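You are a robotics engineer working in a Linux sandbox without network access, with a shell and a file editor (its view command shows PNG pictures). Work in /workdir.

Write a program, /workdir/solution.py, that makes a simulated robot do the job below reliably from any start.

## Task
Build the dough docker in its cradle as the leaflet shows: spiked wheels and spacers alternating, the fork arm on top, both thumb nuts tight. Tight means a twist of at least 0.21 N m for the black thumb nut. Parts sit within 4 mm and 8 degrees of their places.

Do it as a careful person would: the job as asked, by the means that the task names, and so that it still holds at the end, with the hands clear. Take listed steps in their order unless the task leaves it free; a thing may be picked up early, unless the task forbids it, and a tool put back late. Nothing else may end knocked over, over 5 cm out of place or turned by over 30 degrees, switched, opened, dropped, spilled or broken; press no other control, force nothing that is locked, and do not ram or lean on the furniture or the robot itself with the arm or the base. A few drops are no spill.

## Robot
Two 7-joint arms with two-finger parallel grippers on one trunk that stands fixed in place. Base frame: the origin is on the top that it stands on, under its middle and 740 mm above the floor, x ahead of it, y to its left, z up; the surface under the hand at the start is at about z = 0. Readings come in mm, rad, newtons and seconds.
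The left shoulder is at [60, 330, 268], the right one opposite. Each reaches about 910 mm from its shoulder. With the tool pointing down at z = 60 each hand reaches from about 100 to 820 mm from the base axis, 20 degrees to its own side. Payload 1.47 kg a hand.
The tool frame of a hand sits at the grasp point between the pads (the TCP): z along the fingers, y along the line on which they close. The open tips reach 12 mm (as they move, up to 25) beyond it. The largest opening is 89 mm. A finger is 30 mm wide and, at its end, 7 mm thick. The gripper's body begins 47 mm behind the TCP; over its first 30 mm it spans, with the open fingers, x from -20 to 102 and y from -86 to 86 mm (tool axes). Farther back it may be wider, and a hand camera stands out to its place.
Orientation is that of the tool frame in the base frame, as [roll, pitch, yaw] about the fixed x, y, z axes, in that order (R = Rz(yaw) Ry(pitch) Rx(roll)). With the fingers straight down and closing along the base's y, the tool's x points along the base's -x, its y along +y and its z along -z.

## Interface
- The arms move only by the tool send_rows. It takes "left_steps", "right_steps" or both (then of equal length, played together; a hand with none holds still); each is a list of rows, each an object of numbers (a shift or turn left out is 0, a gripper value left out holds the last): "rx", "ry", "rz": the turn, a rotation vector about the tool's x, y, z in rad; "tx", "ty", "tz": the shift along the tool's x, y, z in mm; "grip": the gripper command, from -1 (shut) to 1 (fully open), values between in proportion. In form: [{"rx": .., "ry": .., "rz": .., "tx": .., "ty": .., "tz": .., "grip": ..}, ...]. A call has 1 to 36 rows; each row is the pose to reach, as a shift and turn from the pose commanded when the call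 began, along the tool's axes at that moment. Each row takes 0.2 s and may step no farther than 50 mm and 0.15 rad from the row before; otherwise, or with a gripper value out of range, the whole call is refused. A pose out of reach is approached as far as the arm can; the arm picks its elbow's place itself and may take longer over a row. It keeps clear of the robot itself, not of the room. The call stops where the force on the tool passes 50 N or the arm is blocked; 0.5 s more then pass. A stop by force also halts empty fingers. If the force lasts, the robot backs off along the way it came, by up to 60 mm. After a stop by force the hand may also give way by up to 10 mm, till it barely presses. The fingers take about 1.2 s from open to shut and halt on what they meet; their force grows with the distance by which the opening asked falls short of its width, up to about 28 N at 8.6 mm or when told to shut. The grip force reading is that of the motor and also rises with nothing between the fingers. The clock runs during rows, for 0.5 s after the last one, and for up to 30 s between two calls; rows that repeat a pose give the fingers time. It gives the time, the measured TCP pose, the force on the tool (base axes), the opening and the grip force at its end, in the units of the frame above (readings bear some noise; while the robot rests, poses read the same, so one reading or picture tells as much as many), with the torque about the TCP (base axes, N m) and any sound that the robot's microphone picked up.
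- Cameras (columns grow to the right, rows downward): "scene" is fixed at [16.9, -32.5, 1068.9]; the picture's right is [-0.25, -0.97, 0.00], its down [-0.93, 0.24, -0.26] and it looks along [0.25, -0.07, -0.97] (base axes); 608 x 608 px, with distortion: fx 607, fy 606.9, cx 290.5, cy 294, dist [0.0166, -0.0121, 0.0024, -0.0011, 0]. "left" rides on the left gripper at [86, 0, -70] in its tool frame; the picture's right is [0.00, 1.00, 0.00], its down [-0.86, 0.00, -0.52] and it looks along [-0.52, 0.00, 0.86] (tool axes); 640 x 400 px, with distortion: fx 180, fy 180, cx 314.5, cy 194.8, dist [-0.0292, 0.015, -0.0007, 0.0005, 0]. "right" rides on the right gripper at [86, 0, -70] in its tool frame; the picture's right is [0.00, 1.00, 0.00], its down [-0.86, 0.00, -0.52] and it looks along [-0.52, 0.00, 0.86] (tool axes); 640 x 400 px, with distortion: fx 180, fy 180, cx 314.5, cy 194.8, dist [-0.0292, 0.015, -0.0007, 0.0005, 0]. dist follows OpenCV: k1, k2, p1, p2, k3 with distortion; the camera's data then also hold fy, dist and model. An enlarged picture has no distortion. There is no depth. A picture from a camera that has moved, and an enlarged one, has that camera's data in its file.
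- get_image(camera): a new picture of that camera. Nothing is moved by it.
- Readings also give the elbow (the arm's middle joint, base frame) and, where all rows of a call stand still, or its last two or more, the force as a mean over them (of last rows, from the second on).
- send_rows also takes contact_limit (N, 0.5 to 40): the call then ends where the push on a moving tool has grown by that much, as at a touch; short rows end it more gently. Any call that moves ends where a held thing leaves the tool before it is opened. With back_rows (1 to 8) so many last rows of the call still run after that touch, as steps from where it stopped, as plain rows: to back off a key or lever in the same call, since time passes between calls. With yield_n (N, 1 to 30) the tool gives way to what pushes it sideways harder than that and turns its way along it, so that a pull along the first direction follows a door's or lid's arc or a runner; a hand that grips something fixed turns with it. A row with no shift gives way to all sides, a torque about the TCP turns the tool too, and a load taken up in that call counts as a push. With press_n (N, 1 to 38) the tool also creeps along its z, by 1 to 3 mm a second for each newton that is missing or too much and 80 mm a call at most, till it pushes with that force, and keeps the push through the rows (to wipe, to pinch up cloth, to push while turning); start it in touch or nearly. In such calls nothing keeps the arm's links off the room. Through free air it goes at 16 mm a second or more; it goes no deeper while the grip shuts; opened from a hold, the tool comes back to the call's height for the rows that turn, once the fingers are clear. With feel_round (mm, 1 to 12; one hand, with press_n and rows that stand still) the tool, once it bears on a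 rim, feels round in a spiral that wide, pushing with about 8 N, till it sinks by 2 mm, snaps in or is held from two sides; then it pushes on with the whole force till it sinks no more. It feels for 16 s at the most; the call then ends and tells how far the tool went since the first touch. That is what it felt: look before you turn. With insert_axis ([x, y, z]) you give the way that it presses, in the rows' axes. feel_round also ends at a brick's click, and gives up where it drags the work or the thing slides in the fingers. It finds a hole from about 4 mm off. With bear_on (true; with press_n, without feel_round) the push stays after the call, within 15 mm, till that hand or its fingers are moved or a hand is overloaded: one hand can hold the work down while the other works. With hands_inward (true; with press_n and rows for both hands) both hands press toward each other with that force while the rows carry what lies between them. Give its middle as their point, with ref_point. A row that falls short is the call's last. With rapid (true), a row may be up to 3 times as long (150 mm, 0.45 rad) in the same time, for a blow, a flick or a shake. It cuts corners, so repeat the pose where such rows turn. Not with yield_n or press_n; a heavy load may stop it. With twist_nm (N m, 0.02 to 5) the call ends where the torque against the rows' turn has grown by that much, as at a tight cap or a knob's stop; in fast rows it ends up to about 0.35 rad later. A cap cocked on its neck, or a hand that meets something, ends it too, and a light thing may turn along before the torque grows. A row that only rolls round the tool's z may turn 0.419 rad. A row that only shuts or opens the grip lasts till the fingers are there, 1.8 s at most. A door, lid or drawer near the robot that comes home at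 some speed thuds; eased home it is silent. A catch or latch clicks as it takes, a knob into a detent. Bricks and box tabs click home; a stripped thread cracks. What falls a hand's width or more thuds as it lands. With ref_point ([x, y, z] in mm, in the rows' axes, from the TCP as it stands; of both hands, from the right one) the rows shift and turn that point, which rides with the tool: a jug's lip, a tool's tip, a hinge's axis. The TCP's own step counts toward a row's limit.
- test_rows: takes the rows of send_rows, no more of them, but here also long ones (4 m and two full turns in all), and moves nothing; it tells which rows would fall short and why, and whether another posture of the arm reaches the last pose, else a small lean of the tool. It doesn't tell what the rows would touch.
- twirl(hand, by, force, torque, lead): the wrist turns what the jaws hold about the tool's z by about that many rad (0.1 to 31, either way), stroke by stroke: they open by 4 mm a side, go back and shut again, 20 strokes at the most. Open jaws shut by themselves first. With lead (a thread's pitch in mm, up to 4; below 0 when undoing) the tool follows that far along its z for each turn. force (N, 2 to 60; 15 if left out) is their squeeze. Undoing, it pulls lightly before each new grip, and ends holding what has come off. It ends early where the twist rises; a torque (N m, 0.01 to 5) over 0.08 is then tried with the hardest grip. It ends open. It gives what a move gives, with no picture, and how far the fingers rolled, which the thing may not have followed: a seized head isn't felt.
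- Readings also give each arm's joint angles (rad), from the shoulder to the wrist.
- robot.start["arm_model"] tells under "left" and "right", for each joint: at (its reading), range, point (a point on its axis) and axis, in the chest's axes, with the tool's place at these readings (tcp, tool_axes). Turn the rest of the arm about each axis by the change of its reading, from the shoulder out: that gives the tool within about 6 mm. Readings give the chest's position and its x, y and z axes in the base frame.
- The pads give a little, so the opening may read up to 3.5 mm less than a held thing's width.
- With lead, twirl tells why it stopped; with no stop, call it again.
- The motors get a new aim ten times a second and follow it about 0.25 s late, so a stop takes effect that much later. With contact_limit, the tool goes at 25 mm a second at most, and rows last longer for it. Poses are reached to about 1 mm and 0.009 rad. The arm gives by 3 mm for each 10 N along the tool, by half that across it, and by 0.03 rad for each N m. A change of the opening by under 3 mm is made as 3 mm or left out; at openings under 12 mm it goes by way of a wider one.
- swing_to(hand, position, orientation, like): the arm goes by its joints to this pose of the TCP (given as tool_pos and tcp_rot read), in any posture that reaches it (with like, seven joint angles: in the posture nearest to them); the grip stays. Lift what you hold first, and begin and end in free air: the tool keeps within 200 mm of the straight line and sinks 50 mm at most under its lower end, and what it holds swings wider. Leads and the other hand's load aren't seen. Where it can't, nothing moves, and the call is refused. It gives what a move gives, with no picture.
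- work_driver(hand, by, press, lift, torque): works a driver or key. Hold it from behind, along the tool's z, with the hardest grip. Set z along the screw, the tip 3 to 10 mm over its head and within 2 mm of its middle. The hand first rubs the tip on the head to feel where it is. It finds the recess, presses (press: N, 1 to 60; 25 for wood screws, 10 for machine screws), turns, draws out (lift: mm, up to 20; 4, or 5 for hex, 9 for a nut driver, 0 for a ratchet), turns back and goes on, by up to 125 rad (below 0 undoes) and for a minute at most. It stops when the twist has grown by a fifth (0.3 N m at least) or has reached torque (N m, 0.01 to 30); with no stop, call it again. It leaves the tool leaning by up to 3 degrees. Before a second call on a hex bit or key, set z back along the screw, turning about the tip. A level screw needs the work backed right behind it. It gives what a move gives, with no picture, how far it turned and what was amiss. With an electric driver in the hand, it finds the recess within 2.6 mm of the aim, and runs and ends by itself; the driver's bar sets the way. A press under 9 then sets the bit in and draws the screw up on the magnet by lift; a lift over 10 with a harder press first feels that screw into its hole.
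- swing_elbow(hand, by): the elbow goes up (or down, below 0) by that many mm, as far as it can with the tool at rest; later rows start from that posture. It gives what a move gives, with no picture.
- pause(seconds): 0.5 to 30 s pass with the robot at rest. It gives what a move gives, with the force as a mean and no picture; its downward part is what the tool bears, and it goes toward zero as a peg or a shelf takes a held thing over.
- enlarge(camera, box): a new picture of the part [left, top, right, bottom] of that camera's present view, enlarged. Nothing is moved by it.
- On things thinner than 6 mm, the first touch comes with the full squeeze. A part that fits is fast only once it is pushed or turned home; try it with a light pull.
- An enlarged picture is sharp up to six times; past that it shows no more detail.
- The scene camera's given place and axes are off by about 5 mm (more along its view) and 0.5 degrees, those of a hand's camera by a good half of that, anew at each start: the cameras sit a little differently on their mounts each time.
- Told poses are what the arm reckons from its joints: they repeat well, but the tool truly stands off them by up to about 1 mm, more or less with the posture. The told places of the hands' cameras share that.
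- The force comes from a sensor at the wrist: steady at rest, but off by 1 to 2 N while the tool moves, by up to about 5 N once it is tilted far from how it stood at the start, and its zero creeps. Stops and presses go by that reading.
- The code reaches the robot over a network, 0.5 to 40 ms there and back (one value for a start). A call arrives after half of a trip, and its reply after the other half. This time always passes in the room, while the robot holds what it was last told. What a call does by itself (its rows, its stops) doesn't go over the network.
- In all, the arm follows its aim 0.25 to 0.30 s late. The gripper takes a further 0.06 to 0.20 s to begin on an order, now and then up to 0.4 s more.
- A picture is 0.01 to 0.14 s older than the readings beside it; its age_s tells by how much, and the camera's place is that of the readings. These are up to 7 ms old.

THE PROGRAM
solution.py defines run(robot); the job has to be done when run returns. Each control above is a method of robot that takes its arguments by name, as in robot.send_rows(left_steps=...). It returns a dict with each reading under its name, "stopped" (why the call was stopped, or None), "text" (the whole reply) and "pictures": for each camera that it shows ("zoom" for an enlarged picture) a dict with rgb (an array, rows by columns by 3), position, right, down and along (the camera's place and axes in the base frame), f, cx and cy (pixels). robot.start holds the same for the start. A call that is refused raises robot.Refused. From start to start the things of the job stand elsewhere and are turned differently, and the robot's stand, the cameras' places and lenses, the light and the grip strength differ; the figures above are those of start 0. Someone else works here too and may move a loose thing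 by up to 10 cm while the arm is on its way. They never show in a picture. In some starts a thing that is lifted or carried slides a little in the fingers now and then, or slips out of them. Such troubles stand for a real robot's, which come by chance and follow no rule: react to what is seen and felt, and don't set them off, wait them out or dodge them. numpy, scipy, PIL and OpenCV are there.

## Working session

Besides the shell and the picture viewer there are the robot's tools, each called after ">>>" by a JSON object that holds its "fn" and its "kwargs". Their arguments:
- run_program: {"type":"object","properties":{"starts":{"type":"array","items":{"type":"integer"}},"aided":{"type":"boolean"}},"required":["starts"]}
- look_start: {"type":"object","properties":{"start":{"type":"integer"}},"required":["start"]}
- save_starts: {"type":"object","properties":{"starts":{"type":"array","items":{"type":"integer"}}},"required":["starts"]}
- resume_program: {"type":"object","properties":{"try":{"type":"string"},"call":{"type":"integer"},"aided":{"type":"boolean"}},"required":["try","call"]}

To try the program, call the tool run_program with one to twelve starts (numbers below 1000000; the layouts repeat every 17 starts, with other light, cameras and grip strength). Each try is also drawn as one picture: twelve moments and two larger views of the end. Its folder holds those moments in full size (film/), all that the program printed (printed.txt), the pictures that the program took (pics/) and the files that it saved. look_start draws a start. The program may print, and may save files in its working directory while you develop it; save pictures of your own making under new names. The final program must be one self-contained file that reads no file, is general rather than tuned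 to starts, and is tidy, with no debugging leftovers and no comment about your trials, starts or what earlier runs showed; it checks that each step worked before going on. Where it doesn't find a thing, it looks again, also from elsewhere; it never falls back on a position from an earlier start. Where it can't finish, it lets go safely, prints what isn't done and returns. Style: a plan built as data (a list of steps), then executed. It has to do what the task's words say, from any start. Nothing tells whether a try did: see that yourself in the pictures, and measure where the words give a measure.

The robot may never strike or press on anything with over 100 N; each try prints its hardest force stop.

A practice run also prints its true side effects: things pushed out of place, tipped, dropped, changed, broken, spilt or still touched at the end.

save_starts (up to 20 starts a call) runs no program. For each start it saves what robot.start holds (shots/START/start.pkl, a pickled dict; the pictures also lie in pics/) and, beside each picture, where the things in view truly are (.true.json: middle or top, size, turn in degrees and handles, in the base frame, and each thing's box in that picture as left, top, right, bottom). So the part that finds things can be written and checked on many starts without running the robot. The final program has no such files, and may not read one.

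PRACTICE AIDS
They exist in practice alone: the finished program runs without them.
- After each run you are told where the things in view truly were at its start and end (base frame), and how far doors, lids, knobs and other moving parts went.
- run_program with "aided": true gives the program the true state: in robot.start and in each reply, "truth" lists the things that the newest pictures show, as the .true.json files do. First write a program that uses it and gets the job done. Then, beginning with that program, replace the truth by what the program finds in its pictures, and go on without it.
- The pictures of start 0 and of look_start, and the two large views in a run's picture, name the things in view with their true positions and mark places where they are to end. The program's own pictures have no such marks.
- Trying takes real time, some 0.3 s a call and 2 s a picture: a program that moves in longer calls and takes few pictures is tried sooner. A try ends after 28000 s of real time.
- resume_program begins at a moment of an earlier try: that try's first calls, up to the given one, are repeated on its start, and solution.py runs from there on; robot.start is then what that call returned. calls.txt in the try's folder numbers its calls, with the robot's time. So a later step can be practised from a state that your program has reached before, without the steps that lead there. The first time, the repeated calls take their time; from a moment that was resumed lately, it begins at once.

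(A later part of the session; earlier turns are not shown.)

>>> {"fn": "run_program", "kwargs": {"starts": [138,145,146,147,150,136,137,152,151,142,143,148]}}

```text
start 138: the program ran to its end; ended at 1729 s after 647 calls; force stops 0; side effects: none; picture: runs/041_start138/film.png
truly, at the start (base frame, mm): docker cradle middle [338.0, -102.0, 56.0], turned -113.0 degrees; docker frame middle [470.0, -365.0, 95.0], turned -90.0 degrees; spiked wheel middle [455.0, 120.0, 31.0], turned -90.0 degrees; spacer middle [488.0, -24.0, 19.0], turned 39.0 degrees; spiked wheel middle [455.0, 208.0, 31.0], turned -90.0 degrees; spacer middle [347.0, -434.0, 19.0], turned 180.0 degrees; spiked wheel middle [455.0, 296.0, 31.0], turned -90.0 degrees; spacer middle [325.0, -323.0, 19.0], turned -31.0 degrees; spiked wheel middle [365.0, 120.0, 31.0], turned -90.0 degrees; spacer middle [222.0, -339.0, 19.0], turned 160.0 degrees; spiked wheel middle [365.0, 208.0, 31.0], turned -90.0 degrees; spacer middle [247.0, -456.0, 19.0], turned -166.0 degrees; spiked wheel middle [365.0, 296.0, 31.0], turned -90.0 degrees; spacer middle [276.0, -290.0, 19.0], turned 78.0 degrees; spiked wheel middle [275.0, 120.0, 31.0], turned -90.0 degrees; fork arm middle [411.0, -360.0, 29.0], turned -90.0 degrees
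truly, at the end (base frame, mm): docker cradle middle [338.0, -102.0, 56.0], turned -113.0 degrees; docker frame middle [330.0, -120.0, 100.0], turned -113.0 degrees; spiked wheel middle [362.0, -42.0, 77.0], turned 158.0 degrees; spacer middle [362.0, -41.0, 48.0], turned 8.0 degrees; spiked wheel middle [362.0, -41.0, 114.0], turned 159.0 degrees; spacer middle [362.0, -41.0, 86.0], turned 131.0 degrees; spiked wheel middle [362.0, -41.0, 152.0], turned -141.0 degrees; spacer middle [362.0, -41.0, 67.0], turned -99.0 degrees; spiked wheel middle [362.0, -41.0, 39.0], turned 158.0 degrees; spacer middle [362.0, -41.0, 124.0], turned 78.0 degrees; spiked wheel middle [362.0, -41.0, 95.0], turned 128.0 degrees; spacer middle [362.0, -41.0, 142.0], turned 159.0 degrees; spiked wheel middle [362.0, -41.0, 133.0], turned -141.0 degrees; spacer middle [362.0, -42.0, 105.0], turned -3.0 degrees; spiked wheel middle [362.0, -41.0, 58.0], turned 125.0 degrees; fork arm middle [351.0, -68.0, 163.0], turned -113.0 degrees
The dough docker is built.

start 145: the program ran to its end; ended at 1658 s after 655 calls; force stops 0; side effects: none; picture: runs/041_start145/film.png
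truly, at the start (base frame, mm): docker cradle middle [286.0, -9.0, 56.0], turned 2.0 degrees; docker frame middle [420.0, -365.0, 95.0], turned -90.0 degrees; spiked wheel middle [405.0, 120.0, 31.0], turned -90.0 degrees; spacer middle [423.0, -138.0, 19.0], turned 60.0 degrees; spiked wheel middle [405.0, 208.0, 31.0], turned -90.0 degrees; spacer middle [275.0, -348.0, 19.0], turned 163.0 degrees; spiked wheel middle [405.0, 296.0, 31.0], turned -90.0 degrees; spacer middle [293.0, -402.0, 19.0], turned -4.0 degrees; spiked wheel middle [315.0, 120.0, 31.0], turned -90.0 degrees; spacer middle [156.0, -285.0, 19.0], turned 139.0 degrees; spiked wheel middle [315.0, 208.0, 31.0], turned -90.0 degrees; spacer middle [195.0, -336.0, 19.0], turned -113.0 degrees; spiked wheel middle [315.0, 296.0, 31.0], turned -90.0 degrees; spacer middle [257.0, -473.0, 19.0], turned 4.0 degrees; spiked wheel middle [225.0, 120.0, 31.0], turned -90.0 degrees; fork arm middle [361.0, -360.0, 29.0], turned -90.0 degrees
truly, at the end (base frame, mm): docker cradle middle [286.0, -9.0, 56.0], turned 2.0 degrees; docker frame middle [306.0, -8.0, 100.0], turned 3.0 degrees; spiked wheel middle [221.0, -12.0, 77.0], turned -86.0 degrees; spiked wheel middle [220.0, -12.0, 114.0], turned -88.0 degrees; spacer middle [221.0, -12.0, 124.0], turned -148.0 degrees; spiked wheel middle [221.0, -12.0, 152.0], turned -116.0 degrees; spiked wheel middle [220.0, -12.0, 39.0], turned -117.0 degrees; spacer middle [221.0, -12.0, 105.0], turned 31.0 degrees; spiked wheel middle [220.0, -12.0, 95.0], turned -117.0 degrees; spacer middle [221.0, -12.0, 142.0], turned -64.0 degrees; spiked wheel middle [220.0, -12.0, 133.0], turned -87.0 degrees; spacer middle [221.0, -12.0, 86.0], turned 84.0 degrees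; spiked wheel middle [220.0, -11.0, 58.0], turned -117.0 degrees; fork arm middle [250.0, -11.0, 163.0], turned 3.0 degrees; black thumb nut middle [221.0, -12.0, 175.0], turned 105.0 degrees; black thumb nut middle [281.0, -9.0, 175.0], turned -89.0 degrees
The dough docker is built.

start 146: the program ran to its end; ended at 1730 s after 674 calls; force stops 0; side effects: none; picture: runs/041_start146/film.png
truly, at the start (base frame, mm): docker cradle middle [351.0, -125.0, 56.0], turned 133.0 degrees; docker frame middle [470.0, -415.0, 95.0], turned -90.0 degrees; spiked wheel middle [455.0, 70.0, 31.0], turned -90.0 degrees; spacer middle [350.0, -320.0, 19.0], turned -90.0 degrees; spiked wheel middle [455.0, 158.0, 31.0], turned -90.0 degrees; spacer middle [355.0, -411.0, 19.0], turned 151.0 degrees; spiked wheel middle [455.0, 246.0, 31.0], turned -90.0 degrees; spacer middle [353.0, -495.0, 19.0], turned -111.0 degrees; spiked wheel middle [365.0, 70.0, 31.0], turned -90.0 degrees; spacer middle [257.0, -384.0, 19.0], turned -113.0 degrees; spiked wheel middle [365.0, 158.0, 31.0], turned -90.0 degrees; spacer middle [182.0, -339.0, 12.0], turned -97.0 degrees; spiked wheel middle [365.0, 246.0, 31.0], turned -90.0 degrees; spacer middle [274.0, -477.0, 19.0], turned -24.0 degrees; spiked wheel middle [275.0, 70.0, 31.0], turned -90.0 degrees; fork arm middle [411.0, -410.0, 29.0], turned -90.0 degrees
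truly, at the end (base frame, mm): docker cradle middle [351.0, -125.0, 56.0], turned 133.0 degrees; docker frame middle [337.0, -110.0, 100.0], turned 133.0 degrees; spiked wheel middle [395.0, -172.0, 77.0], turned -44.0 degrees; spacer middle [395.0, -172.0, 48.0], turned -1.0 degrees; spiked wheel middle [396.0, -172.0, 114.0], turned -46.0 degrees; spiked wheel middle [396.0, -171.0, 152.0], turned 104.0 degrees; spiked wheel middle [396.0, -172.0, 39.0], turned -47.0 degrees; spiked wheel middle [396.0, -172.0, 95.0], turned -46.0 degrees; spiked wheel middle [396.0, -172.0, 133.0], turned -76.0 degrees; spiked wheel middle [395.0, -172.0, 58.0], turned -74.0 degrees; fork arm middle [376.0, -150.0, 163.0], turned 133.0 degrees; black thumb nut middle [395.0, -172.0, 175.0], turned -128.0 degrees; black thumb nut middle [354.0, -128.0, 175.0], turned -104.0 degrees; checked napkin middle [348.0, 552.0, 21.0], its own corners [[456.0, 611.0, 1.0], [396.0, 473.0, 1.0], [374.0, 513.0, 29.0], [213.0, 660.0, 1.0]], 27% lying open; frame rack middle [443.0, -402.0, 46.0], turned -90.0 degrees
Trouble with the frame in the cradle: the frame slipped out of the fingers.
Trouble with the spacer 4 on the axle: the spacer is no longer where it was.
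Trouble with the spacer 6 on the axle: the spacer is no longer where it was.
The dough docker is built.

start 147: the program ran to its end; ended at 1673 s after 669 calls; force stops 0; side effects: none; picture: runs/041_start147/film.png
truly, at the start (base frame, mm): docker cradle middle [330.0, -84.0, 56.0], turned 9.0 degrees; docker frame middle [420.0, -365.0, 95.0], turned -90.0 degrees; spiked wheel middle [405.0, 120.0, 31.0], turned -90.0 degrees; spacer middle [415.0, -206.0, 19.0], turned -162.0 degrees; spiked wheel middle [405.0, 208.0, 31.0], turned -90.0 degrees; spacer middle [303.0, -410.0, 19.0], turned 140.0 degrees; spiked wheel middle [405.0, 296.0, 31.0], turned -90.0 degrees; spacer middle [288.0, -487.0, 19.0], turned 44.0 degrees; spiked wheel middle [315.0, 120.0, 31.0], turned -90.0 degrees; spacer middle [170.0, -274.0, 19.0], turned 104.0 degrees; spiked wheel middle [315.0, 208.0, 31.0], turned -90.0 degrees; spacer middle [188.0, -387.0, 19.0], turned 134.0 degrees; spiked wheel middle [315.0, 296.0, 31.0], turned -90.0 degrees; spacer middle [230.0, -464.0, 19.0], turned -115.0 degrees; spiked wheel middle [225.0, 120.0, 31.0], turned -90.0 degrees; fork arm middle [361.0, -360.0, 29.0], turned -90.0 degrees
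truly, at the end (base frame, mm): docker cradle middle [330.0, -84.0, 56.0], turned 9.0 degrees; docker frame middle [350.0, -81.0, 100.0], turned 9.0 degrees; spiked wheel middle [266.0, -95.0, 58.0], turned -81.0 degrees; spiked wheel middle [266.0, -95.0, 114.0], turned -80.0 degrees; spiked wheel middle [266.0, -95.0, 152.0], turned -109.0 degrees; spiked wheel middle [266.0, -95.0, 39.0], turned -110.0 degrees; spiked wheel middle [266.0, -95.0, 95.0], turned -111.0 degrees; spacer middle [266.0, -95.0, 124.0], turned -140.0 degrees; spiked wheel middle [266.0, -95.0, 133.0], turned -80.0 degrees; spacer middle [266.0, -95.0, 142.0], turned -20.0 degrees; spiked wheel middle [266.0, -95.0, 77.0], turned -109.0 degrees; fork arm middle [296.0, -90.0, 163.0], turned 9.0 degrees; black thumb nut middle [325.0, -85.0, 175.0], turned -94.0 degrees; black thumb nut middle [266.0, -95.0, 175.0], turned -105.0 degrees; checked napkin middle [298.0, 602.0, 21.0], its own corners [[406.0, 661.0, 1.0], [346.0, 523.0, 1.0], [324.0, 563.0, 29.0], [163.0, 710.0, 1.0]], 27% lying open; frame rack middle [393.0, -352.0, 46.0], turned -90.0 degrees
Trouble with the spacer 4 on the axle: the spacer slipped out of the fingers.
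The dough docker is built.

start 150: the program ran to its end; ended at 1752 s after 704 calls; force stops 0; side effects: none; picture: runs/041_start150/film.png
truly, at the start (base frame, mm): docker cradle middle [357.0, -89.0, 56.0], turned 116.0 degrees; docker frame middle [420.0, -365.0, 95.0], turned -90.0 degrees; spiked wheel middle [405.0, 120.0, 31.0], turned -90.0 degrees; spacer middle [300.0, -270.0, 19.0], turned -90.0 degrees; spiked wheel middle [405.0, 208.0, 31.0], turned -90.0 degrees; spacer middle [289.0, -438.0, 19.0], turned 79.0 degrees; spiked wheel middle [405.0, 296.0, 31.0], turned -90.0 degrees; spacer middle [300.0, -394.0, 19.0], turned -90.0 degrees; spiked wheel middle [315.0, 120.0, 31.0], turned -90.0 degrees; spacer middle [245.0, -451.0, 19.0], turned 146.0 degrees; spiked wheel middle [315.0, 208.0, 31.0], turned -90.0 degrees; spacer middle [186.0, -319.0, 19.0], turned -90.0 degrees; spiked wheel middle [315.0, 296.0, 31.0], turned -90.0 degrees; spacer middle [174.0, -261.0, 19.0], turned -132.0 degrees; spiked wheel middle [225.0, 120.0, 31.0], turned -90.0 degrees; fork arm middle [361.0, -360.0, 29.0], turned -90.0 degrees
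truly, at the end (base frame, mm): docker cradle middle [357.0, -89.0, 56.0], turned 116.0 degrees; docker frame middle [348.0, -70.0, 100.0], turned 117.0 degrees; spiked wheel middle [386.0, -146.0, 58.0], turned -64.0 degrees; spiked wheel middle [386.0, -146.0, 114.0], turned -62.0 degrees; spiked wheel middle [386.0, -145.0, 152.0], turned -2.0 degrees; spiked wheel middle [386.0, -146.0, 39.0], turned -94.0 degrees; spiked wheel middle [386.0, -145.0, 95.0], turned -93.0 degrees; spiked wheel middle [386.0, -145.0, 133.0], turned -62.0 degrees; spiked wheel middle [386.0, -146.0, 77.0], turned -92.0 degrees; fork arm middle [373.0, -119.0, 163.0], turned 117.0 degrees; black thumb nut middle [359.0, -93.0, 175.0], turned 116.0 degrees; black thumb nut middle [386.0, -146.0, 175.0], turned 51.0 degrees; checked napkin middle [298.0, 602.0, 21.0], its own corners [[406.0, 661.0, 1.0], [346.0, 523.0, 1.0], [324.0, 563.0, 29.0], [163.0, 710.0, 1.0]], 27% lying open; frame rack middle [393.0, -352.0, 46.0], turned -90.0 degrees
The dough docker is built.

start 136: the program ran to its end; ended at 2027 s after 1018 calls; force stops 0; side effects: none; picture: runs/041_start136/film.png
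truly, at the start (base frame, mm): docker cradle middle [329.0, -205.0, 56.0], turned 37.0 degrees; docker frame middle [420.0, -465.0, 95.0], turned -90.0 degrees; spiked wheel middle [405.0, 20.0, 31.0], turned -90.0 degrees; spacer middle [300.0, -370.0, 19.0], turned -90.0 degrees; spiked wheel middle [405.0, 108.0, 31.0], turned -90.0 degrees; spacer middle [272.0, -408.0, 19.0], turned 89.0 degrees; spiked wheel middle [405.0, 196.0, 31.0], turned -90.0 degrees; spacer middle [287.0, -549.0, 19.0], turned 31.0 degrees; spiked wheel middle [315.0, 20.0, 31.0], turned -90.0 degrees; spacer middle [213.0, -510.0, 19.0], turned -136.0 degrees; spiked wheel middle [315.0, 108.0, 31.0], turned -90.0 degrees; spiked wheel middle [315.0, 196.0, 31.0], turned -90.0 degrees; spiked wheel middle [225.0, 20.0, 31.0], turned -90.0 degrees; fork arm middle [361.0, -460.0, 29.0], turned -90.0 degrees; black thumb nut middle [171.0, 242.0, 23.0], turned 172.0 degrees; black thumb nut middle [215.0, 107.0, 23.0], turned -66.0 degrees
truly, at the end (base frame, mm): docker cradle middle [329.0, -205.0, 56.0], turned 37.0 degrees; docker frame middle [345.0, -194.0, 100.0], turned 37.0 degrees; spiked wheel middle [278.0, -244.0, 58.0], turned -144.0 degrees; spacer middle [278.0, -245.0, 48.0], turned -115.0 degrees; spiked wheel middle [277.0, -245.0, 114.0], turned -143.0 degrees; spacer middle [277.0, -245.0, 105.0], turned 112.0 degrees; spiked wheel middle [277.0, -245.0, 152.0], turned -144.0 degrees; spacer middle [277.0, -245.0, 86.0], turned 56.0 degrees; spiked wheel middle [277.0, -245.0, 39.0], turned -141.0 degrees; spacer middle [277.0, -244.0, 67.0], turned -101.0 degrees; spiked wheel middle [277.0, -245.0, 95.0], turned -142.0 degrees; spacer middle [277.0, -245.0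, 142.0], turned -174.0 degrees; spiked wheel middle [278.0, -245.0, 133.0], turned -173.0 degrees; spacer middle [278.0, -244.0, 124.0], turned -79.0 degrees; spiked wheel middle [278.0, -245.0, 77.0], turned -172.0 degrees; fork arm middle [301.0, -227.0, 163.0], turned 37.0 degrees
Trouble with the spacer 3 on the axle: the spacer is no longer where it was.
Trouble with the spacer 5 on the axle: the spacer does not go onto its place.
The dough docker is built.

start 137: the program ran to its end; ended at 2168 s after 855 calls; force stops 0; side effects: none; picture: runs/041_start137/film.png
truly, at the start (base frame, mm): docker cradle middle [482.0, -241.0, 54.0], turned 176.0 degrees; docker frame middle [470.0, -465.0, 95.0], turned -90.0 degrees; spiked wheel middle [455.0, 20.0, 31.0], turned -90.0 degrees; spacer middle [324.0, -375.0, 19.0], turned -18.0 degrees; spiked wheel middle [455.0, 108.0, 31.0], turned -90.0 degrees; spacer middle [350.0, -432.0, 19.0], turned -90.0 degrees; spiked wheel middle [455.0, 196.0, 31.0], turned -90.0 degrees; spacer middle [380.0, -589.0, 19.0], turned 57.0 degrees; spiked wheel middle [365.0, 20.0, 31.0], turned -90.0 degrees; spacer middle [258.0, -556.0, 19.0], turned -68.0 degrees; spiked wheel middle [365.0, 108.0, 31.0], turned -90.0 degrees; spacer middle [180.0, -331.0, 5.0], turned 135.0 degrees; spiked wheel middle [365.0, 196.0, 31.0], turned -90.0 degrees; spacer middle [201.0, -474.0, 19.0], turned -96.0 degrees; spiked wheel middle [275.0, 20.0, 31.0], turned -90.0 degrees; fork arm middle [411.0, -460.0, 29.0], turned -90.0 degrees
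truly, at the end (base frame, mm): docker cradle middle [482.0, -241.0, 54.0], turned 176.0 degrees; docker frame middle [462.0, -240.0, 99.0], turned 177.0 degrees; spiked wheel middle [546.0, -245.0, 36.0], turned -4.0 degrees; spacer middle [548.0, -245.0, 102.0], turned 97.0 degrees; spiked wheel middle [547.0, -245.0, 93.0], turned -1.0 degrees; spiked wheel middle [548.0, -245.0, 130.0], turned -3.0 degrees; spiked wheel middle [546.0, -245.0, 55.0], turned -3.0 degrees; spiked wheel middle [548.0, -245.0, 112.0], turned -4.0 degrees; spacer middle [548.0, -245.0, 121.0], turned -108.0 degrees; spiked wheel middle [548.0, -245.0, 149.0], turned -3.0 degrees; spacer middle [548.0, -245.0, 140.0], turned 67.0 degrees; spiked wheel middle [547.0, -245.0, 74.0], turned -5.0 degrees; fork arm middle [519.0, -244.0, 161.0], turned 176.0 degrees; black thumb nut middle [548.0, -245.0, 172.0], turned 153.0 degrees; black thumb nut middle [488.0, -241.0, 173.0], turned 154.0 degrees; checked napkin middle [348.0, 502.0, 21.0], its own corners [[456.0, 561.0, 1.0], [396.0, 423.0, 1.0], [374.0, 463.0, 29.0], [213.0, 610.0, 1.0]], 27% lying open
Trouble with the spacer 1 on the axle: the spacer is no longer where it was.
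Trouble with the thumb nut tight on the axle: the thumb nut cannot be made out in the fingers.
Trouble with the thumb nut tight on the axle: the thumb nut cannot be made out in the fingers.
Trouble with the thumb nut tight on the axle: the thumb nut cannot be made out in the fingers.
Trouble with the thumb nut tight on the axle: the thumb nut cannot be made out in the fingers.
Trouble with the thumb nut tight on the axle: the thumb nut cannot be made out in the fingers.
The dough docker is built.

start 152: the program ran to its end; ended at 1523 s after 650 calls; force stops 0; side effects: none; picture: runs/041_start152/film.png
truly, at the start (base frame, mm): docker cradle middle [385.0, -260.0, 56.0], turned -4.0 degrees; docker frame middle [470.0, -565.0, 95.0], turned -90.0 degrees; spiked wheel middle [455.0, -80.0, 31.0], turned -90.0 degrees; spacer middle [431.0, -374.0, 19.0], turned 87.0 degrees; spiked wheel middle [455.0, 8.0, 31.0], turned -90.0 degrees; spacer middle [331.0, -528.0, 19.0], turned -180.0 degrees; spiked wheel middle [455.0, 96.0, 31.0], turned -90.0 degrees; spacer middle [349.0, -619.0, 19.0], turned -139.0 degrees; spiked wheel middle [365.0, -80.0, 31.0], turned -90.0 degrees; spacer middle [247.0, -598.0, 19.0], turned 21.0 degrees; spiked wheel middle [365.0, 8.0, 31.0], turned -90.0 degrees; spacer middle [230.0, -452.0, 19.0], turned -125.0 degrees; spiked wheel middle [365.0, 96.0, 31.0], turned -90.0 degrees; spacer middle [288.0, -413.0, 19.0], turned 137.0 degrees; spiked wheel middle [275.0, -80.0, 31.0], turned -90.0 degrees; fork arm middle [411.0, -560.0, 29.0], turned -90.0 degrees
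truly, at the end (base frame, mm): docker cradle middle [385.0, -260.0, 56.0], turned -4.0 degrees; docker frame middle [405.0, -261.0, 100.0], turned -4.0 degrees; spiked wheel middle [320.0, -256.0, 58.0], turned -93.0 degrees; spacer middle [320.0, -256.0, 48.0], turned 128.0 degrees; spiked wheel middle [320.0, -256.0, 114.0], turned -93.0 degrees; spacer middle [320.0, -256.0, 86.0], turned -108.0 degrees; spiked wheel middle [320.0, -256.0, 152.0], turned -93.0 degrees; spacer middle [320.0, -256.0, 105.0], turned -53.0 degrees; spiked wheel middle [320.0, -256.0, 39.0], turned -94.0 degrees; spacer middle [320.0, -256.0, 124.0], turned 123.0 degrees; spiked wheel middle [320.0, -256.0, 95.0], turned -93.0 degrees; spacer middle [320.0, -256.0, 142.0], turned -54.0 degrees; spiked wheel middle [320.0, -256.0, 133.0], turned -93.0 degrees; spacer middle [320.0, -256.0, 67.0], turned -165.0 degrees; spiked wheel middle [321.0, -256.0, 77.0], turned -93.0 degrees; fork arm middle [350.0, -257.0, 163.0], turned -4.0 degrees
The dough docker is built.

start 151: the program ran to its end; ended at 1788 s after 718 calls; force stops 0; side effects: none; picture: runs/041_start151/film.png
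truly, at the start (base frame, mm): docker cradle middle [424.0, -171.0, 56.0], turned 23.0 degrees; docker frame middle [470.0, -415.0, 95.0], turned -90.0 degrees; spiked wheel middle [455.0, 70.0, 31.0], turned -90.0 degrees; spacer middle [330.0, -40.0, 19.0], turned -94.0 degrees; spiked wheel middle [455.0, 158.0, 31.0], turned -90.0 degrees; spacer middle [350.0, -382.0, 19.0], turned -90.0 degrees; spiked wheel middle [455.0, 246.0, 31.0], turned -90.0 degrees; spacer middle [345.0, -485.0, 19.0], turned 125.0 degrees; spiked wheel middle [365.0, 70.0, 31.0], turned -90.0 degrees; spacer middle [230.0, -432.0, 19.0], turned 31.0 degrees; spiked wheel middle [365.0, 158.0, 31.0], turned -90.0 degrees; spacer middle [269.0, -500.0, 19.0], turned 156.0 degrees; spiked wheel middle [365.0, 246.0, 31.0], turned -90.0 degrees; spacer middle [288.0, -444.0, 19.0], turned -90.0 degrees; spiked wheel middle [275.0, 70.0, 31.0], turned -90.0 degrees; fork arm middle [411.0, -410.0, 29.0], turned -90.0 degrees
truly, at the end (base frame, mm): docker cradle middle [424.0, -171.0, 56.0], turned 23.0 degrees; docker frame middle [442.0, -163.0, 100.0], turned 24.0 degrees; spiked wheel middle [364.0, -197.0, 39.0], turned -66.0 degrees; spacer middle [364.0, -197.0, 48.0], turned -64.0 degrees; spiked wheel middle [364.0, -197.0, 95.0], turned -66.0 degrees; spiked wheel middle [364.0, -197.0, 133.0], turned -96.0 degrees; spiked wheel middle [363.0, -196.0, 58.0], turned -65.0 degrees; spacer middle [364.0, -197.0, 142.0], turned 145.0 degrees; spiked wheel middle [364.0, -197.0, 114.0], turned -66.0 degrees; spiked wheel middle [364.0, -197.0, 152.0], turned 174.0 degrees; spiked wheel middle [363.0, -197.0, 77.0], turned -97.0 degrees; fork arm middle [392.0, -185.0, 163.0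], turned 23.0 degrees; black thumb nut middle [419.0, -173.0, 175.0], turned 110.0 degrees; black thumb nut middle [364.0, -197.0, 175.0], turned -17.0 degrees; checked napkin middle [348.0, 552.0, 21.0], its own corners [[456.0, 611.0, 1.0], [396.0, 473.0, 1.0], [374.0, 513.0, 29.0], [213.0, 660.0, 1.0]], 27% lying open; frame rack middle [443.0, -402.0, 46.0], turned -90.0 degrees
Trouble with the spacer 5 on the axle: the spacer is no longer where it was.
The dough docker is built.

start 142: the program ran to its end; ended at 1461 s after 565 calls; force stops 0; side effects: none; picture: runs/041_start142/film.png
truly, at the start (base frame, mm): docker cradle middle [352.0, -287.0, 56.0], turned 77.0 degrees; docker frame middle [420.0, -565.0, 95.0], turned -90.0 degrees; spiked wheel middle [405.0, -80.0, 31.0], turned -90.0 degrees; spacer middle [464.0, -414.0, 19.0], turned -42.0 degrees; spiked wheel middle [405.0, 8.0, 31.0], turned -90.0 degrees; spacer middle [291.0, -642.0, 19.0], turned 127.0 degrees; spiked wheel middle [405.0, 96.0, 31.0], turned -90.0 degrees; spacer middle [279.0, -536.0, 19.0], turned -77.0 degrees; spiked wheel middle [315.0, -80.0, 31.0], turned -90.0 degrees; spacer middle [164.0, -495.0, 19.0], turned -153.0 degrees; spiked wheel middle [315.0, 8.0, 31.0], turned -90.0 degrees; spacer middle [192.0, -424.0, 19.0], turned 158.0 degrees; spiked wheel middle [315.0, 96.0, 31.0], turned -90.0 degrees; spacer middle [257.0, -490.0, 19.0], turned 118.0 degrees; spiked wheel middle [225.0, -80.0, 31.0], turned -90.0 degrees; fork arm middle [361.0, -560.0, 29.0], turned -90.0 degrees
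truly, at the end (base frame, mm): docker cradle middle [352.0, -287.0, 56.0], turned 77.0 degrees; docker frame middle [356.0, -267.0, 100.0], turned 77.0 degrees; spiked wheel middle [338.0, -350.0, 58.0], turned -102.0 degrees; spacer middle [338.0, -350.0, 48.0], turned 9.0 degrees; spiked wheel middle [338.0, -350.0, 114.0], turned -102.0 degrees; spiked wheel middle [338.0, -351.0, 152.0], turned -102.0 degrees; spacer middle [338.0, -350.0, 86.0], turned -1.0 degrees; spiked wheel middle [338.0, -350.0, 39.0], turned -101.0 degrees; spiked wheel middle [338.0, -350.0, 95.0], turned -102.0 degrees; spacer middle [338.0, -351.0, 124.0], turned -123.0 degrees; spiked wheel middle [338.0, -351.0, 133.0], turned -102.0 degrees; spacer middle [337.0, -350.0, 67.0], turned -155.0 degrees; spiked wheel middle [338.0, -351.0, 77.0], turned -103.0 degrees; fork arm middle [345.0, -322.0, 163.0], turned 77.0 degrees; black thumb nut middle [351.0, -291.0, 175.0], turned -130.0 degrees; black thumb nut middle [338.0, -350.0, 175.0], turned -116.0 degrees
The dough docker is built.

start 143: the program ran to its end; ended at 1545 s after 633 calls; force stops 0; side effects: none; picture: runs/041_start143/film.png
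truly, at the start (base frame, mm): docker cradle middle [419.0, -220.0, 56.0], turned 19.0 degrees; docker frame middle [470.0, -465.0, 95.0], turned -90.0 degrees; spiked wheel middle [455.0, 20.0, 31.0], turned -90.0 degrees; spacer middle [350.0, -370.0, 19.0], turned -90.0 degrees; spiked wheel middle [455.0, 108.0, 31.0], turned -90.0 degrees; spacer middle [350.0, -432.0, 19.0], turned -90.0 degrees; spiked wheel middle [455.0, 196.0, 31.0], turned -90.0 degrees; spacer middle [339.0, -546.0, 19.0], turned 26.0 degrees; spiked wheel middle [365.0, 20.0, 31.0], turned -90.0 degrees; spacer middle [239.0, -537.0, 19.0], turned 44.0 degrees; spiked wheel middle [365.0, 108.0, 31.0], turned -90.0 degrees; spacer middle [290.0, -470.0, 19.0], turned -148.0 degrees; spiked wheel middle [365.0, 196.0, 31.0], turned -90.0 degrees; spacer middle [217.0, -478.0, 19.0], turned -166.0 degrees; spiked wheel middle [275.0, 20.0, 31.0], turned -90.0 degrees; fork arm middle [411.0, -460.0, 29.0], turned -90.0 degrees
truly, at the end (base frame, mm): docker cradle middle [419.0, -220.0, 56.0], turned 19.0 degrees; docker frame middle [438.0, -214.0, 100.0], turned 20.0 degrees; spiked wheel middle [358.0, -242.0, 39.0], turned -160.0 degrees; spacer middle [358.0, -242.0, 48.0], turned -100.0 degrees; spiked wheel middle [358.0, -243.0, 95.0], turned -160.0 degrees; spiked wheel middle [359.0, -243.0, 133.0], turned -160.0 degrees; spiked wheel middle [358.0, -243.0, 58.0], turned -160.0 degrees; spiked wheel middle [358.0, -243.0, 114.0], turned -160.0 degrees; spiked wheel middle [359.0, -243.0, 152.0], turned -159.0 degrees; spacer middle [359.0, -243.0, 142.0], turned -160.0 degrees; spiked wheel middle [358.0, -243.0, 77.0], turned -162.0 degrees; fork arm middle [386.0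, -233.0, 163.0], turned 20.0 degrees; black thumb nut middle [415.0, -222.0, 175.0], turned 28.0 degrees; black thumb nut middle [358.0, -243.0, 175.0], turned 138.0 degrees; checked napkin middle [348.0, 502.0, 21.0], its own corners [[456.0, 560.0, 1.0], [396.0, 423.0, 1.0], [374.0, 463.0, 29.0], [213.0, 610.0, 1.0]], 27% lying open; frame rack middle [442.0, -453.0, 46.0], turned -90.0 degrees
The dough docker is built.

start 148: the program ran to its end; ended at 3625 s after 1650 calls; force stops 0; side effects: none; picture: runs/041_start148/film.png
truly, at the start (base frame, mm): docker cradle middle [324.0, -185.0, 56.0], turned 177.0 degrees; docker frame middle [420.0, -465.0, 95.0], turned -90.0 degrees; spiked wheel middle [405.0, 20.0, 31.0], turned -90.0 degrees; spacer middle [388.0, -314.0, 19.0], turned -99.0 degrees; spiked wheel middle [405.0, 108.0, 31.0], turned -90.0 degrees; spacer middle [289.0, -426.0, 19.0], turned 47.0 degrees; spiked wheel middle [405.0, 196.0, 31.0], turned -90.0 degrees; spacer middle [309.0, -541.0, 19.0], turned 11.0 degrees; spiked wheel middle [315.0, 20.0, 31.0], turned -90.0 degrees; spacer middle [193.0, -481.0, 19.0], turned -128.0 degrees; spiked wheel middle [315.0, 108.0, 31.0], turned -90.0 degrees; spacer middle [173.0, -379.0, 19.0], turned 54.0 degrees; spiked wheel middle [315.0, 196.0, 31.0], turned -90.0 degrees; spacer middle [214.0, -427.0, 19.0], turned -108.0 degrees; spiked wheel middle [225.0, 20.0, 31.0], turned -90.0 degrees; fork arm middle [361.0, -460.0, 29.0], turned -90.0 degrees
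truly, at the end (base frame, mm): docker cradle middle [324.0, -185.0, 56.0], turned 177.0 degrees; docker frame middle [304.0, -184.0, 100.0], turned 177.0 degrees; spiked wheel middle [389.0, -189.0, 77.0], turned -2.0 degrees; spacer middle [388.0, -188.0, 48.0], turned 27.0 degrees; spiked wheel middle [389.0, -189.0, 95.0], turned -3.0 degrees; spacer middle [389.0, -189.0, 67.0], turned -152.0 degrees; spiked wheel middle [389.0, -189.0, 133.0], turned -3.0 degrees; spiked wheel middle [388.0, -188.0, 39.0], turned -3.0 degrees; spacer middle [389.0, -188.0, 142.0], turned 35.0 degrees; spiked wheel middle [503.0, -117.0, 5.0], turned -144.0 degrees; spiked wheel middle [389.0, -188.0, 114.0], turned -33.0 degrees; spiked wheel middle [389.0, -189.0, 58.0], turned -32.0 degrees; fork arm middle [361.0, -460.0, 29.0], turned -90.0 degrees; black thumb nut middle [213.0, 198.0, 23.0], turned -173.0 degrees; black thumb nut middle [162.0, 224.0, 23.0], turned -130.0 degrees; checked napkin middle [298.0, 502.0, 21.0], its own corners [[406.0, 561.0, 1.0], [346.0, 423.0, 1.0], [324.0, 463.0, 29.0], [163.0, 610.0, 1.0]], 27% lying open
Trouble with the spiked wheel 4 on the axle: the right hand fell short of its aim.
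Trouble with the spiked wheel 7 on the axle: the spiked wheel is not to be seen.
Trouble with the spiked wheel 7 on the axle: the spiked wheel is not to be seen.
Trouble with the spiked wheel 7 on the axle: the spiked wheel is not to be seen.
Trouble with the spiked wheel 7 on the axle: the spiked wheel is not to be seen.
Trouble with the spiked wheel 7 on the axle: the spiked wheel is not to be seen.
Trouble with the spiked wheel 7 on the axle: the spiked wheel is not to be seen.
Trouble with the spiked wheel 7 on the axle: the spiked wheel is not to be seen.
Trouble with the spiked wheel 7 on the axle: the spiked wheel is not to be seen.
Trouble with the spiked wheel 7 on the axle: the spiked wheel is not to be seen.
Trouble with the spiked wheel 7 on the axle: the spiked wheel is not to be seen.
Trouble with the spiked wheel 7 on the axle: the spiked wheel is not to be seen.
Trouble with the spiked wheel 7 on the axle: the spiked wheel is not to be seen.
Not done: spiked wheel 7 on the axle; fork arm on the studs; thumb nut tight on the axle; thumb nut tight on the post.
```

```bash
cd /workdir; grep -c "leant" runs/041_*/trace.txt; grep -n -B28 -A22 "fell short" runs/041_start148/trace.txt | sed 's/: the force on the tool changed.*//' | cut -c1-260
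```

```text
runs/041_start136/trace.txt:0
runs/041_start137/trace.txt:0
runs/041_start138/trace.txt:0
runs/041_start142/trace.txt:0
runs/041_start143/trace.txt:0
runs/041_start145/trace.txt:0
runs/041_start146/trace.txt:0
runs/041_start147/trace.txt:0
runs/041_start148/trace.txt:0
runs/041_start150/trace.txt:0
runs/041_start151/trace.txt:0
runs/041_start152/trace.txt:0
395-#303 654s send_ r  [387.4, -188.5, 253.0] F [-0.2, 0.5, 0.2] M [-0.06, -0.04, 0.01] w 24.8 28.0
396-#304 656s send_ r {'contact_limit': 7.0} [388.0, -188.8, 219.3] F [-0.1, 0.1, 0.6] M [-0.01, -0.01, 0.01] w 24.8 27.5
397-#305 enlarge right 
398-follow frame 0.9 [ 303.33 -184.14   22.8 ] by [-0.29 -0.11 -0.47] [ 0.02  0.01 -0.04]
399-held 0.91 [-0.09 -0.57 21.4 ] by [ 0.11 -0.48 -0.14] [-0.33 -0.13 -0.  ]
400-#306 658s send_ r {'contact_limit': 7.0} [388.2, -188.4, 212.0] F [0.0, 0.1, 0.6] M [-0.01, -0.01, 0.01] w 24.8 26.9
401-#307 665s send_ r {'contact_limit': 4.0} [389.0, -188.6, 137.3] F [-0.2, 0.3, 0.4] M [-0.04, -0.04, 0.01] w 24.8 27.7
402-height 29.42 of 29.7 0.0 (-0.2, 0) at [-0.63  0.22]
403-#308 666s send_ r  [388.9, -188.6, 137.3] F [-0.1, 0.2, 0.4] M [-0.02, -0.03, 0.01] w 36.8 0.1
404-#309 668s send_ r {'contact_limit': 7.0} [388.7, -188.3, 162.8] F [-0.2, 0.4, 0.5] M [-0.06, -0.04, 0.01] w 36.8 0.0
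405-#310 669s send_ r  [388.2, -188.4, 253.4] F [-0.1, 0.4, 0.7] M [-0.06, -0.01, 0.01] w 36.8 0.0
406-#311 enlarge right 
407-CHECK spacer 3 on the axle 0.95 [-0.35 -0.01 -0.07] [-0.02 -0.06 -0.  ]
408-PICK right spiked wheel [314.93 108.12  31.  ] heading -135 tilt 0 [ 0.   -0.   16.81] 54.7
409-#312 674s swing r  [314.9, 108.4, 250.0] F [-0.2, 0.3, 0.4] M [-0.03, -0.03, 0.01] w 36.8 0.1
410-#313 675s send_ r  [314.9, 108.3, 249.8] F [-0.2, 0.1, 0.5] M [-0.02, -0.03, 0.01] w 74.8 0.0
411-#314 enlarge right 
412-follow spiked wheel 0.77 [315.03 108.04  31.03] by [ 0.1  -0.08  0.03] [-0.09  0.08  0.1 ]
413-#315 682s send_ r {'contact_limit': 7.0} [314.8, 108.1, 92.8] F [-0.3, 0.1, 0.7] M [0.0, -0.06, 0.01] w 74.8 0.0
414-#316 enlarge right 
415-follow spiked wheel 0.76 [315.09 108.07  31.44] by [0.06 0.03 0.41] [-0.08  0.16 -0.1 ]
416-#317 684s send_ r {'contact_limit': 7.0} [315.0, 108.5, 73.0] F [-0.3, 0.1, 0.6] M [-0.01, -0.05, 0.01] w 74.8 0.1
417-#318 686s send_ r {'contact_limit': 5.0} [314.4, 107.7, 47.8] F [-0.2, 0.3, 0.6] M [-0.04, -0.03, 0.01] w 74.8 0.0
418-#319 688s send_ r  [314.7, 108.1, 48.1] F [-0.2, 0.3, 0.6] M [-0.04, -0.05, 0.01] w 54.8 27.9
419-#320 690s send_ r {'contact_limit': 7.0} [314.9, 108.3, 73.4] F [0.1, 0.3, 0.4] M [-0.04, 0.0, 0.01] w 54.8 27.5
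420-#321 692s send_ r  [315.7, 107.7, 250.3] F [0.1, 0.3, 0.5] M [-0.04, 0.01, 0.0] w 54.8 27.4
421-#322 694s swing r  [443.2, -75.3, 254.0] F [1.2, -1.5, 1.3] M [0.16, 0.14, -0.01] w 15.6 1.2 heard: thud stopped (right hand): the held thing left the tool; the commanded pose is now the measured one
422-#323 696s send_ r  [441.0, -70.7, 253.2] F [-0.3, 0.3, 0.8] M [-0.04, -0.05, 0.01] w 66.8 0.1
423:>> Trouble with the spiked wheel 4 on the axle: the right hand fell short of its aim.
424-#324 698s swing r  [417.6, -110.7, 289.9] F [-0.1, 0.2, 0.6] M [-0.03, -0.03, 0.0] w 66.8 0.2
425-#325 enlarge right 
426-hints spiked wheel True []
427-hints spiked wheel False []
428-#326 702s swing r  [193.1, -522.6, 290.1] F [-0.2, 0.3, 0.5] M [-0.04, -0.03, 0.0] w 66.8 0.1
429-#327 enlarge right 
430-#328 704s swing r  [283.6, -542.4, 290.4] F [-0.3, 0.1, 0.6] M [-0.02, -0.04, 0.01] w 66.8 0.0
431-#329 enlarge right 
432-#330 707s swing r  [394.3, -273.1, 289.6] F [-0.2, 0.1, 0.5] M [0.0, -0.04, 0.0] w 66.8 0.0
433-#331 enlarge right 
434-#332 714s swing r  [234.1, -273.0, 290.1] F [-0.1, 0.0, 0.5] M [0.0, -0.03, 0.01] w 66.8 0.1
435-#333 enlarge right 
436-#334 722s swing r  [173.9, -58.0, 289.7] F [0.0, 0.2, 0.4] M [-0.02, -0.02, 0.01] w 66.8 0.2
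437-#335 enlarge right 
438-#336 729s swing r  [382.9, -67.0, 290.2] F [0.0, 0.3, 0.3] M [-0.04, 0.0, 0.01] w 66.8 0.0
439-#337 enlarge right 
440-#338 736s swing r  [374.3, 191.8, 290.9] F [-0.3, 0.4, 0.4] M [-0.06, -0.06, 0.01] w 66.8 0.1
441-#339 enlarge right 
442-#340 738s swing r  [190.8, 94.2, 290.1] F [-0.1, 0.2, 0.4] M [-0.02, -0.02, 0.02] w 66.8 0.0
443-#341 enlarge right 
444-hints spiked wheel True []
445-hints spiked wheel False [(np.float64(0.1), [493.0, -118.0, 27.0])]
```

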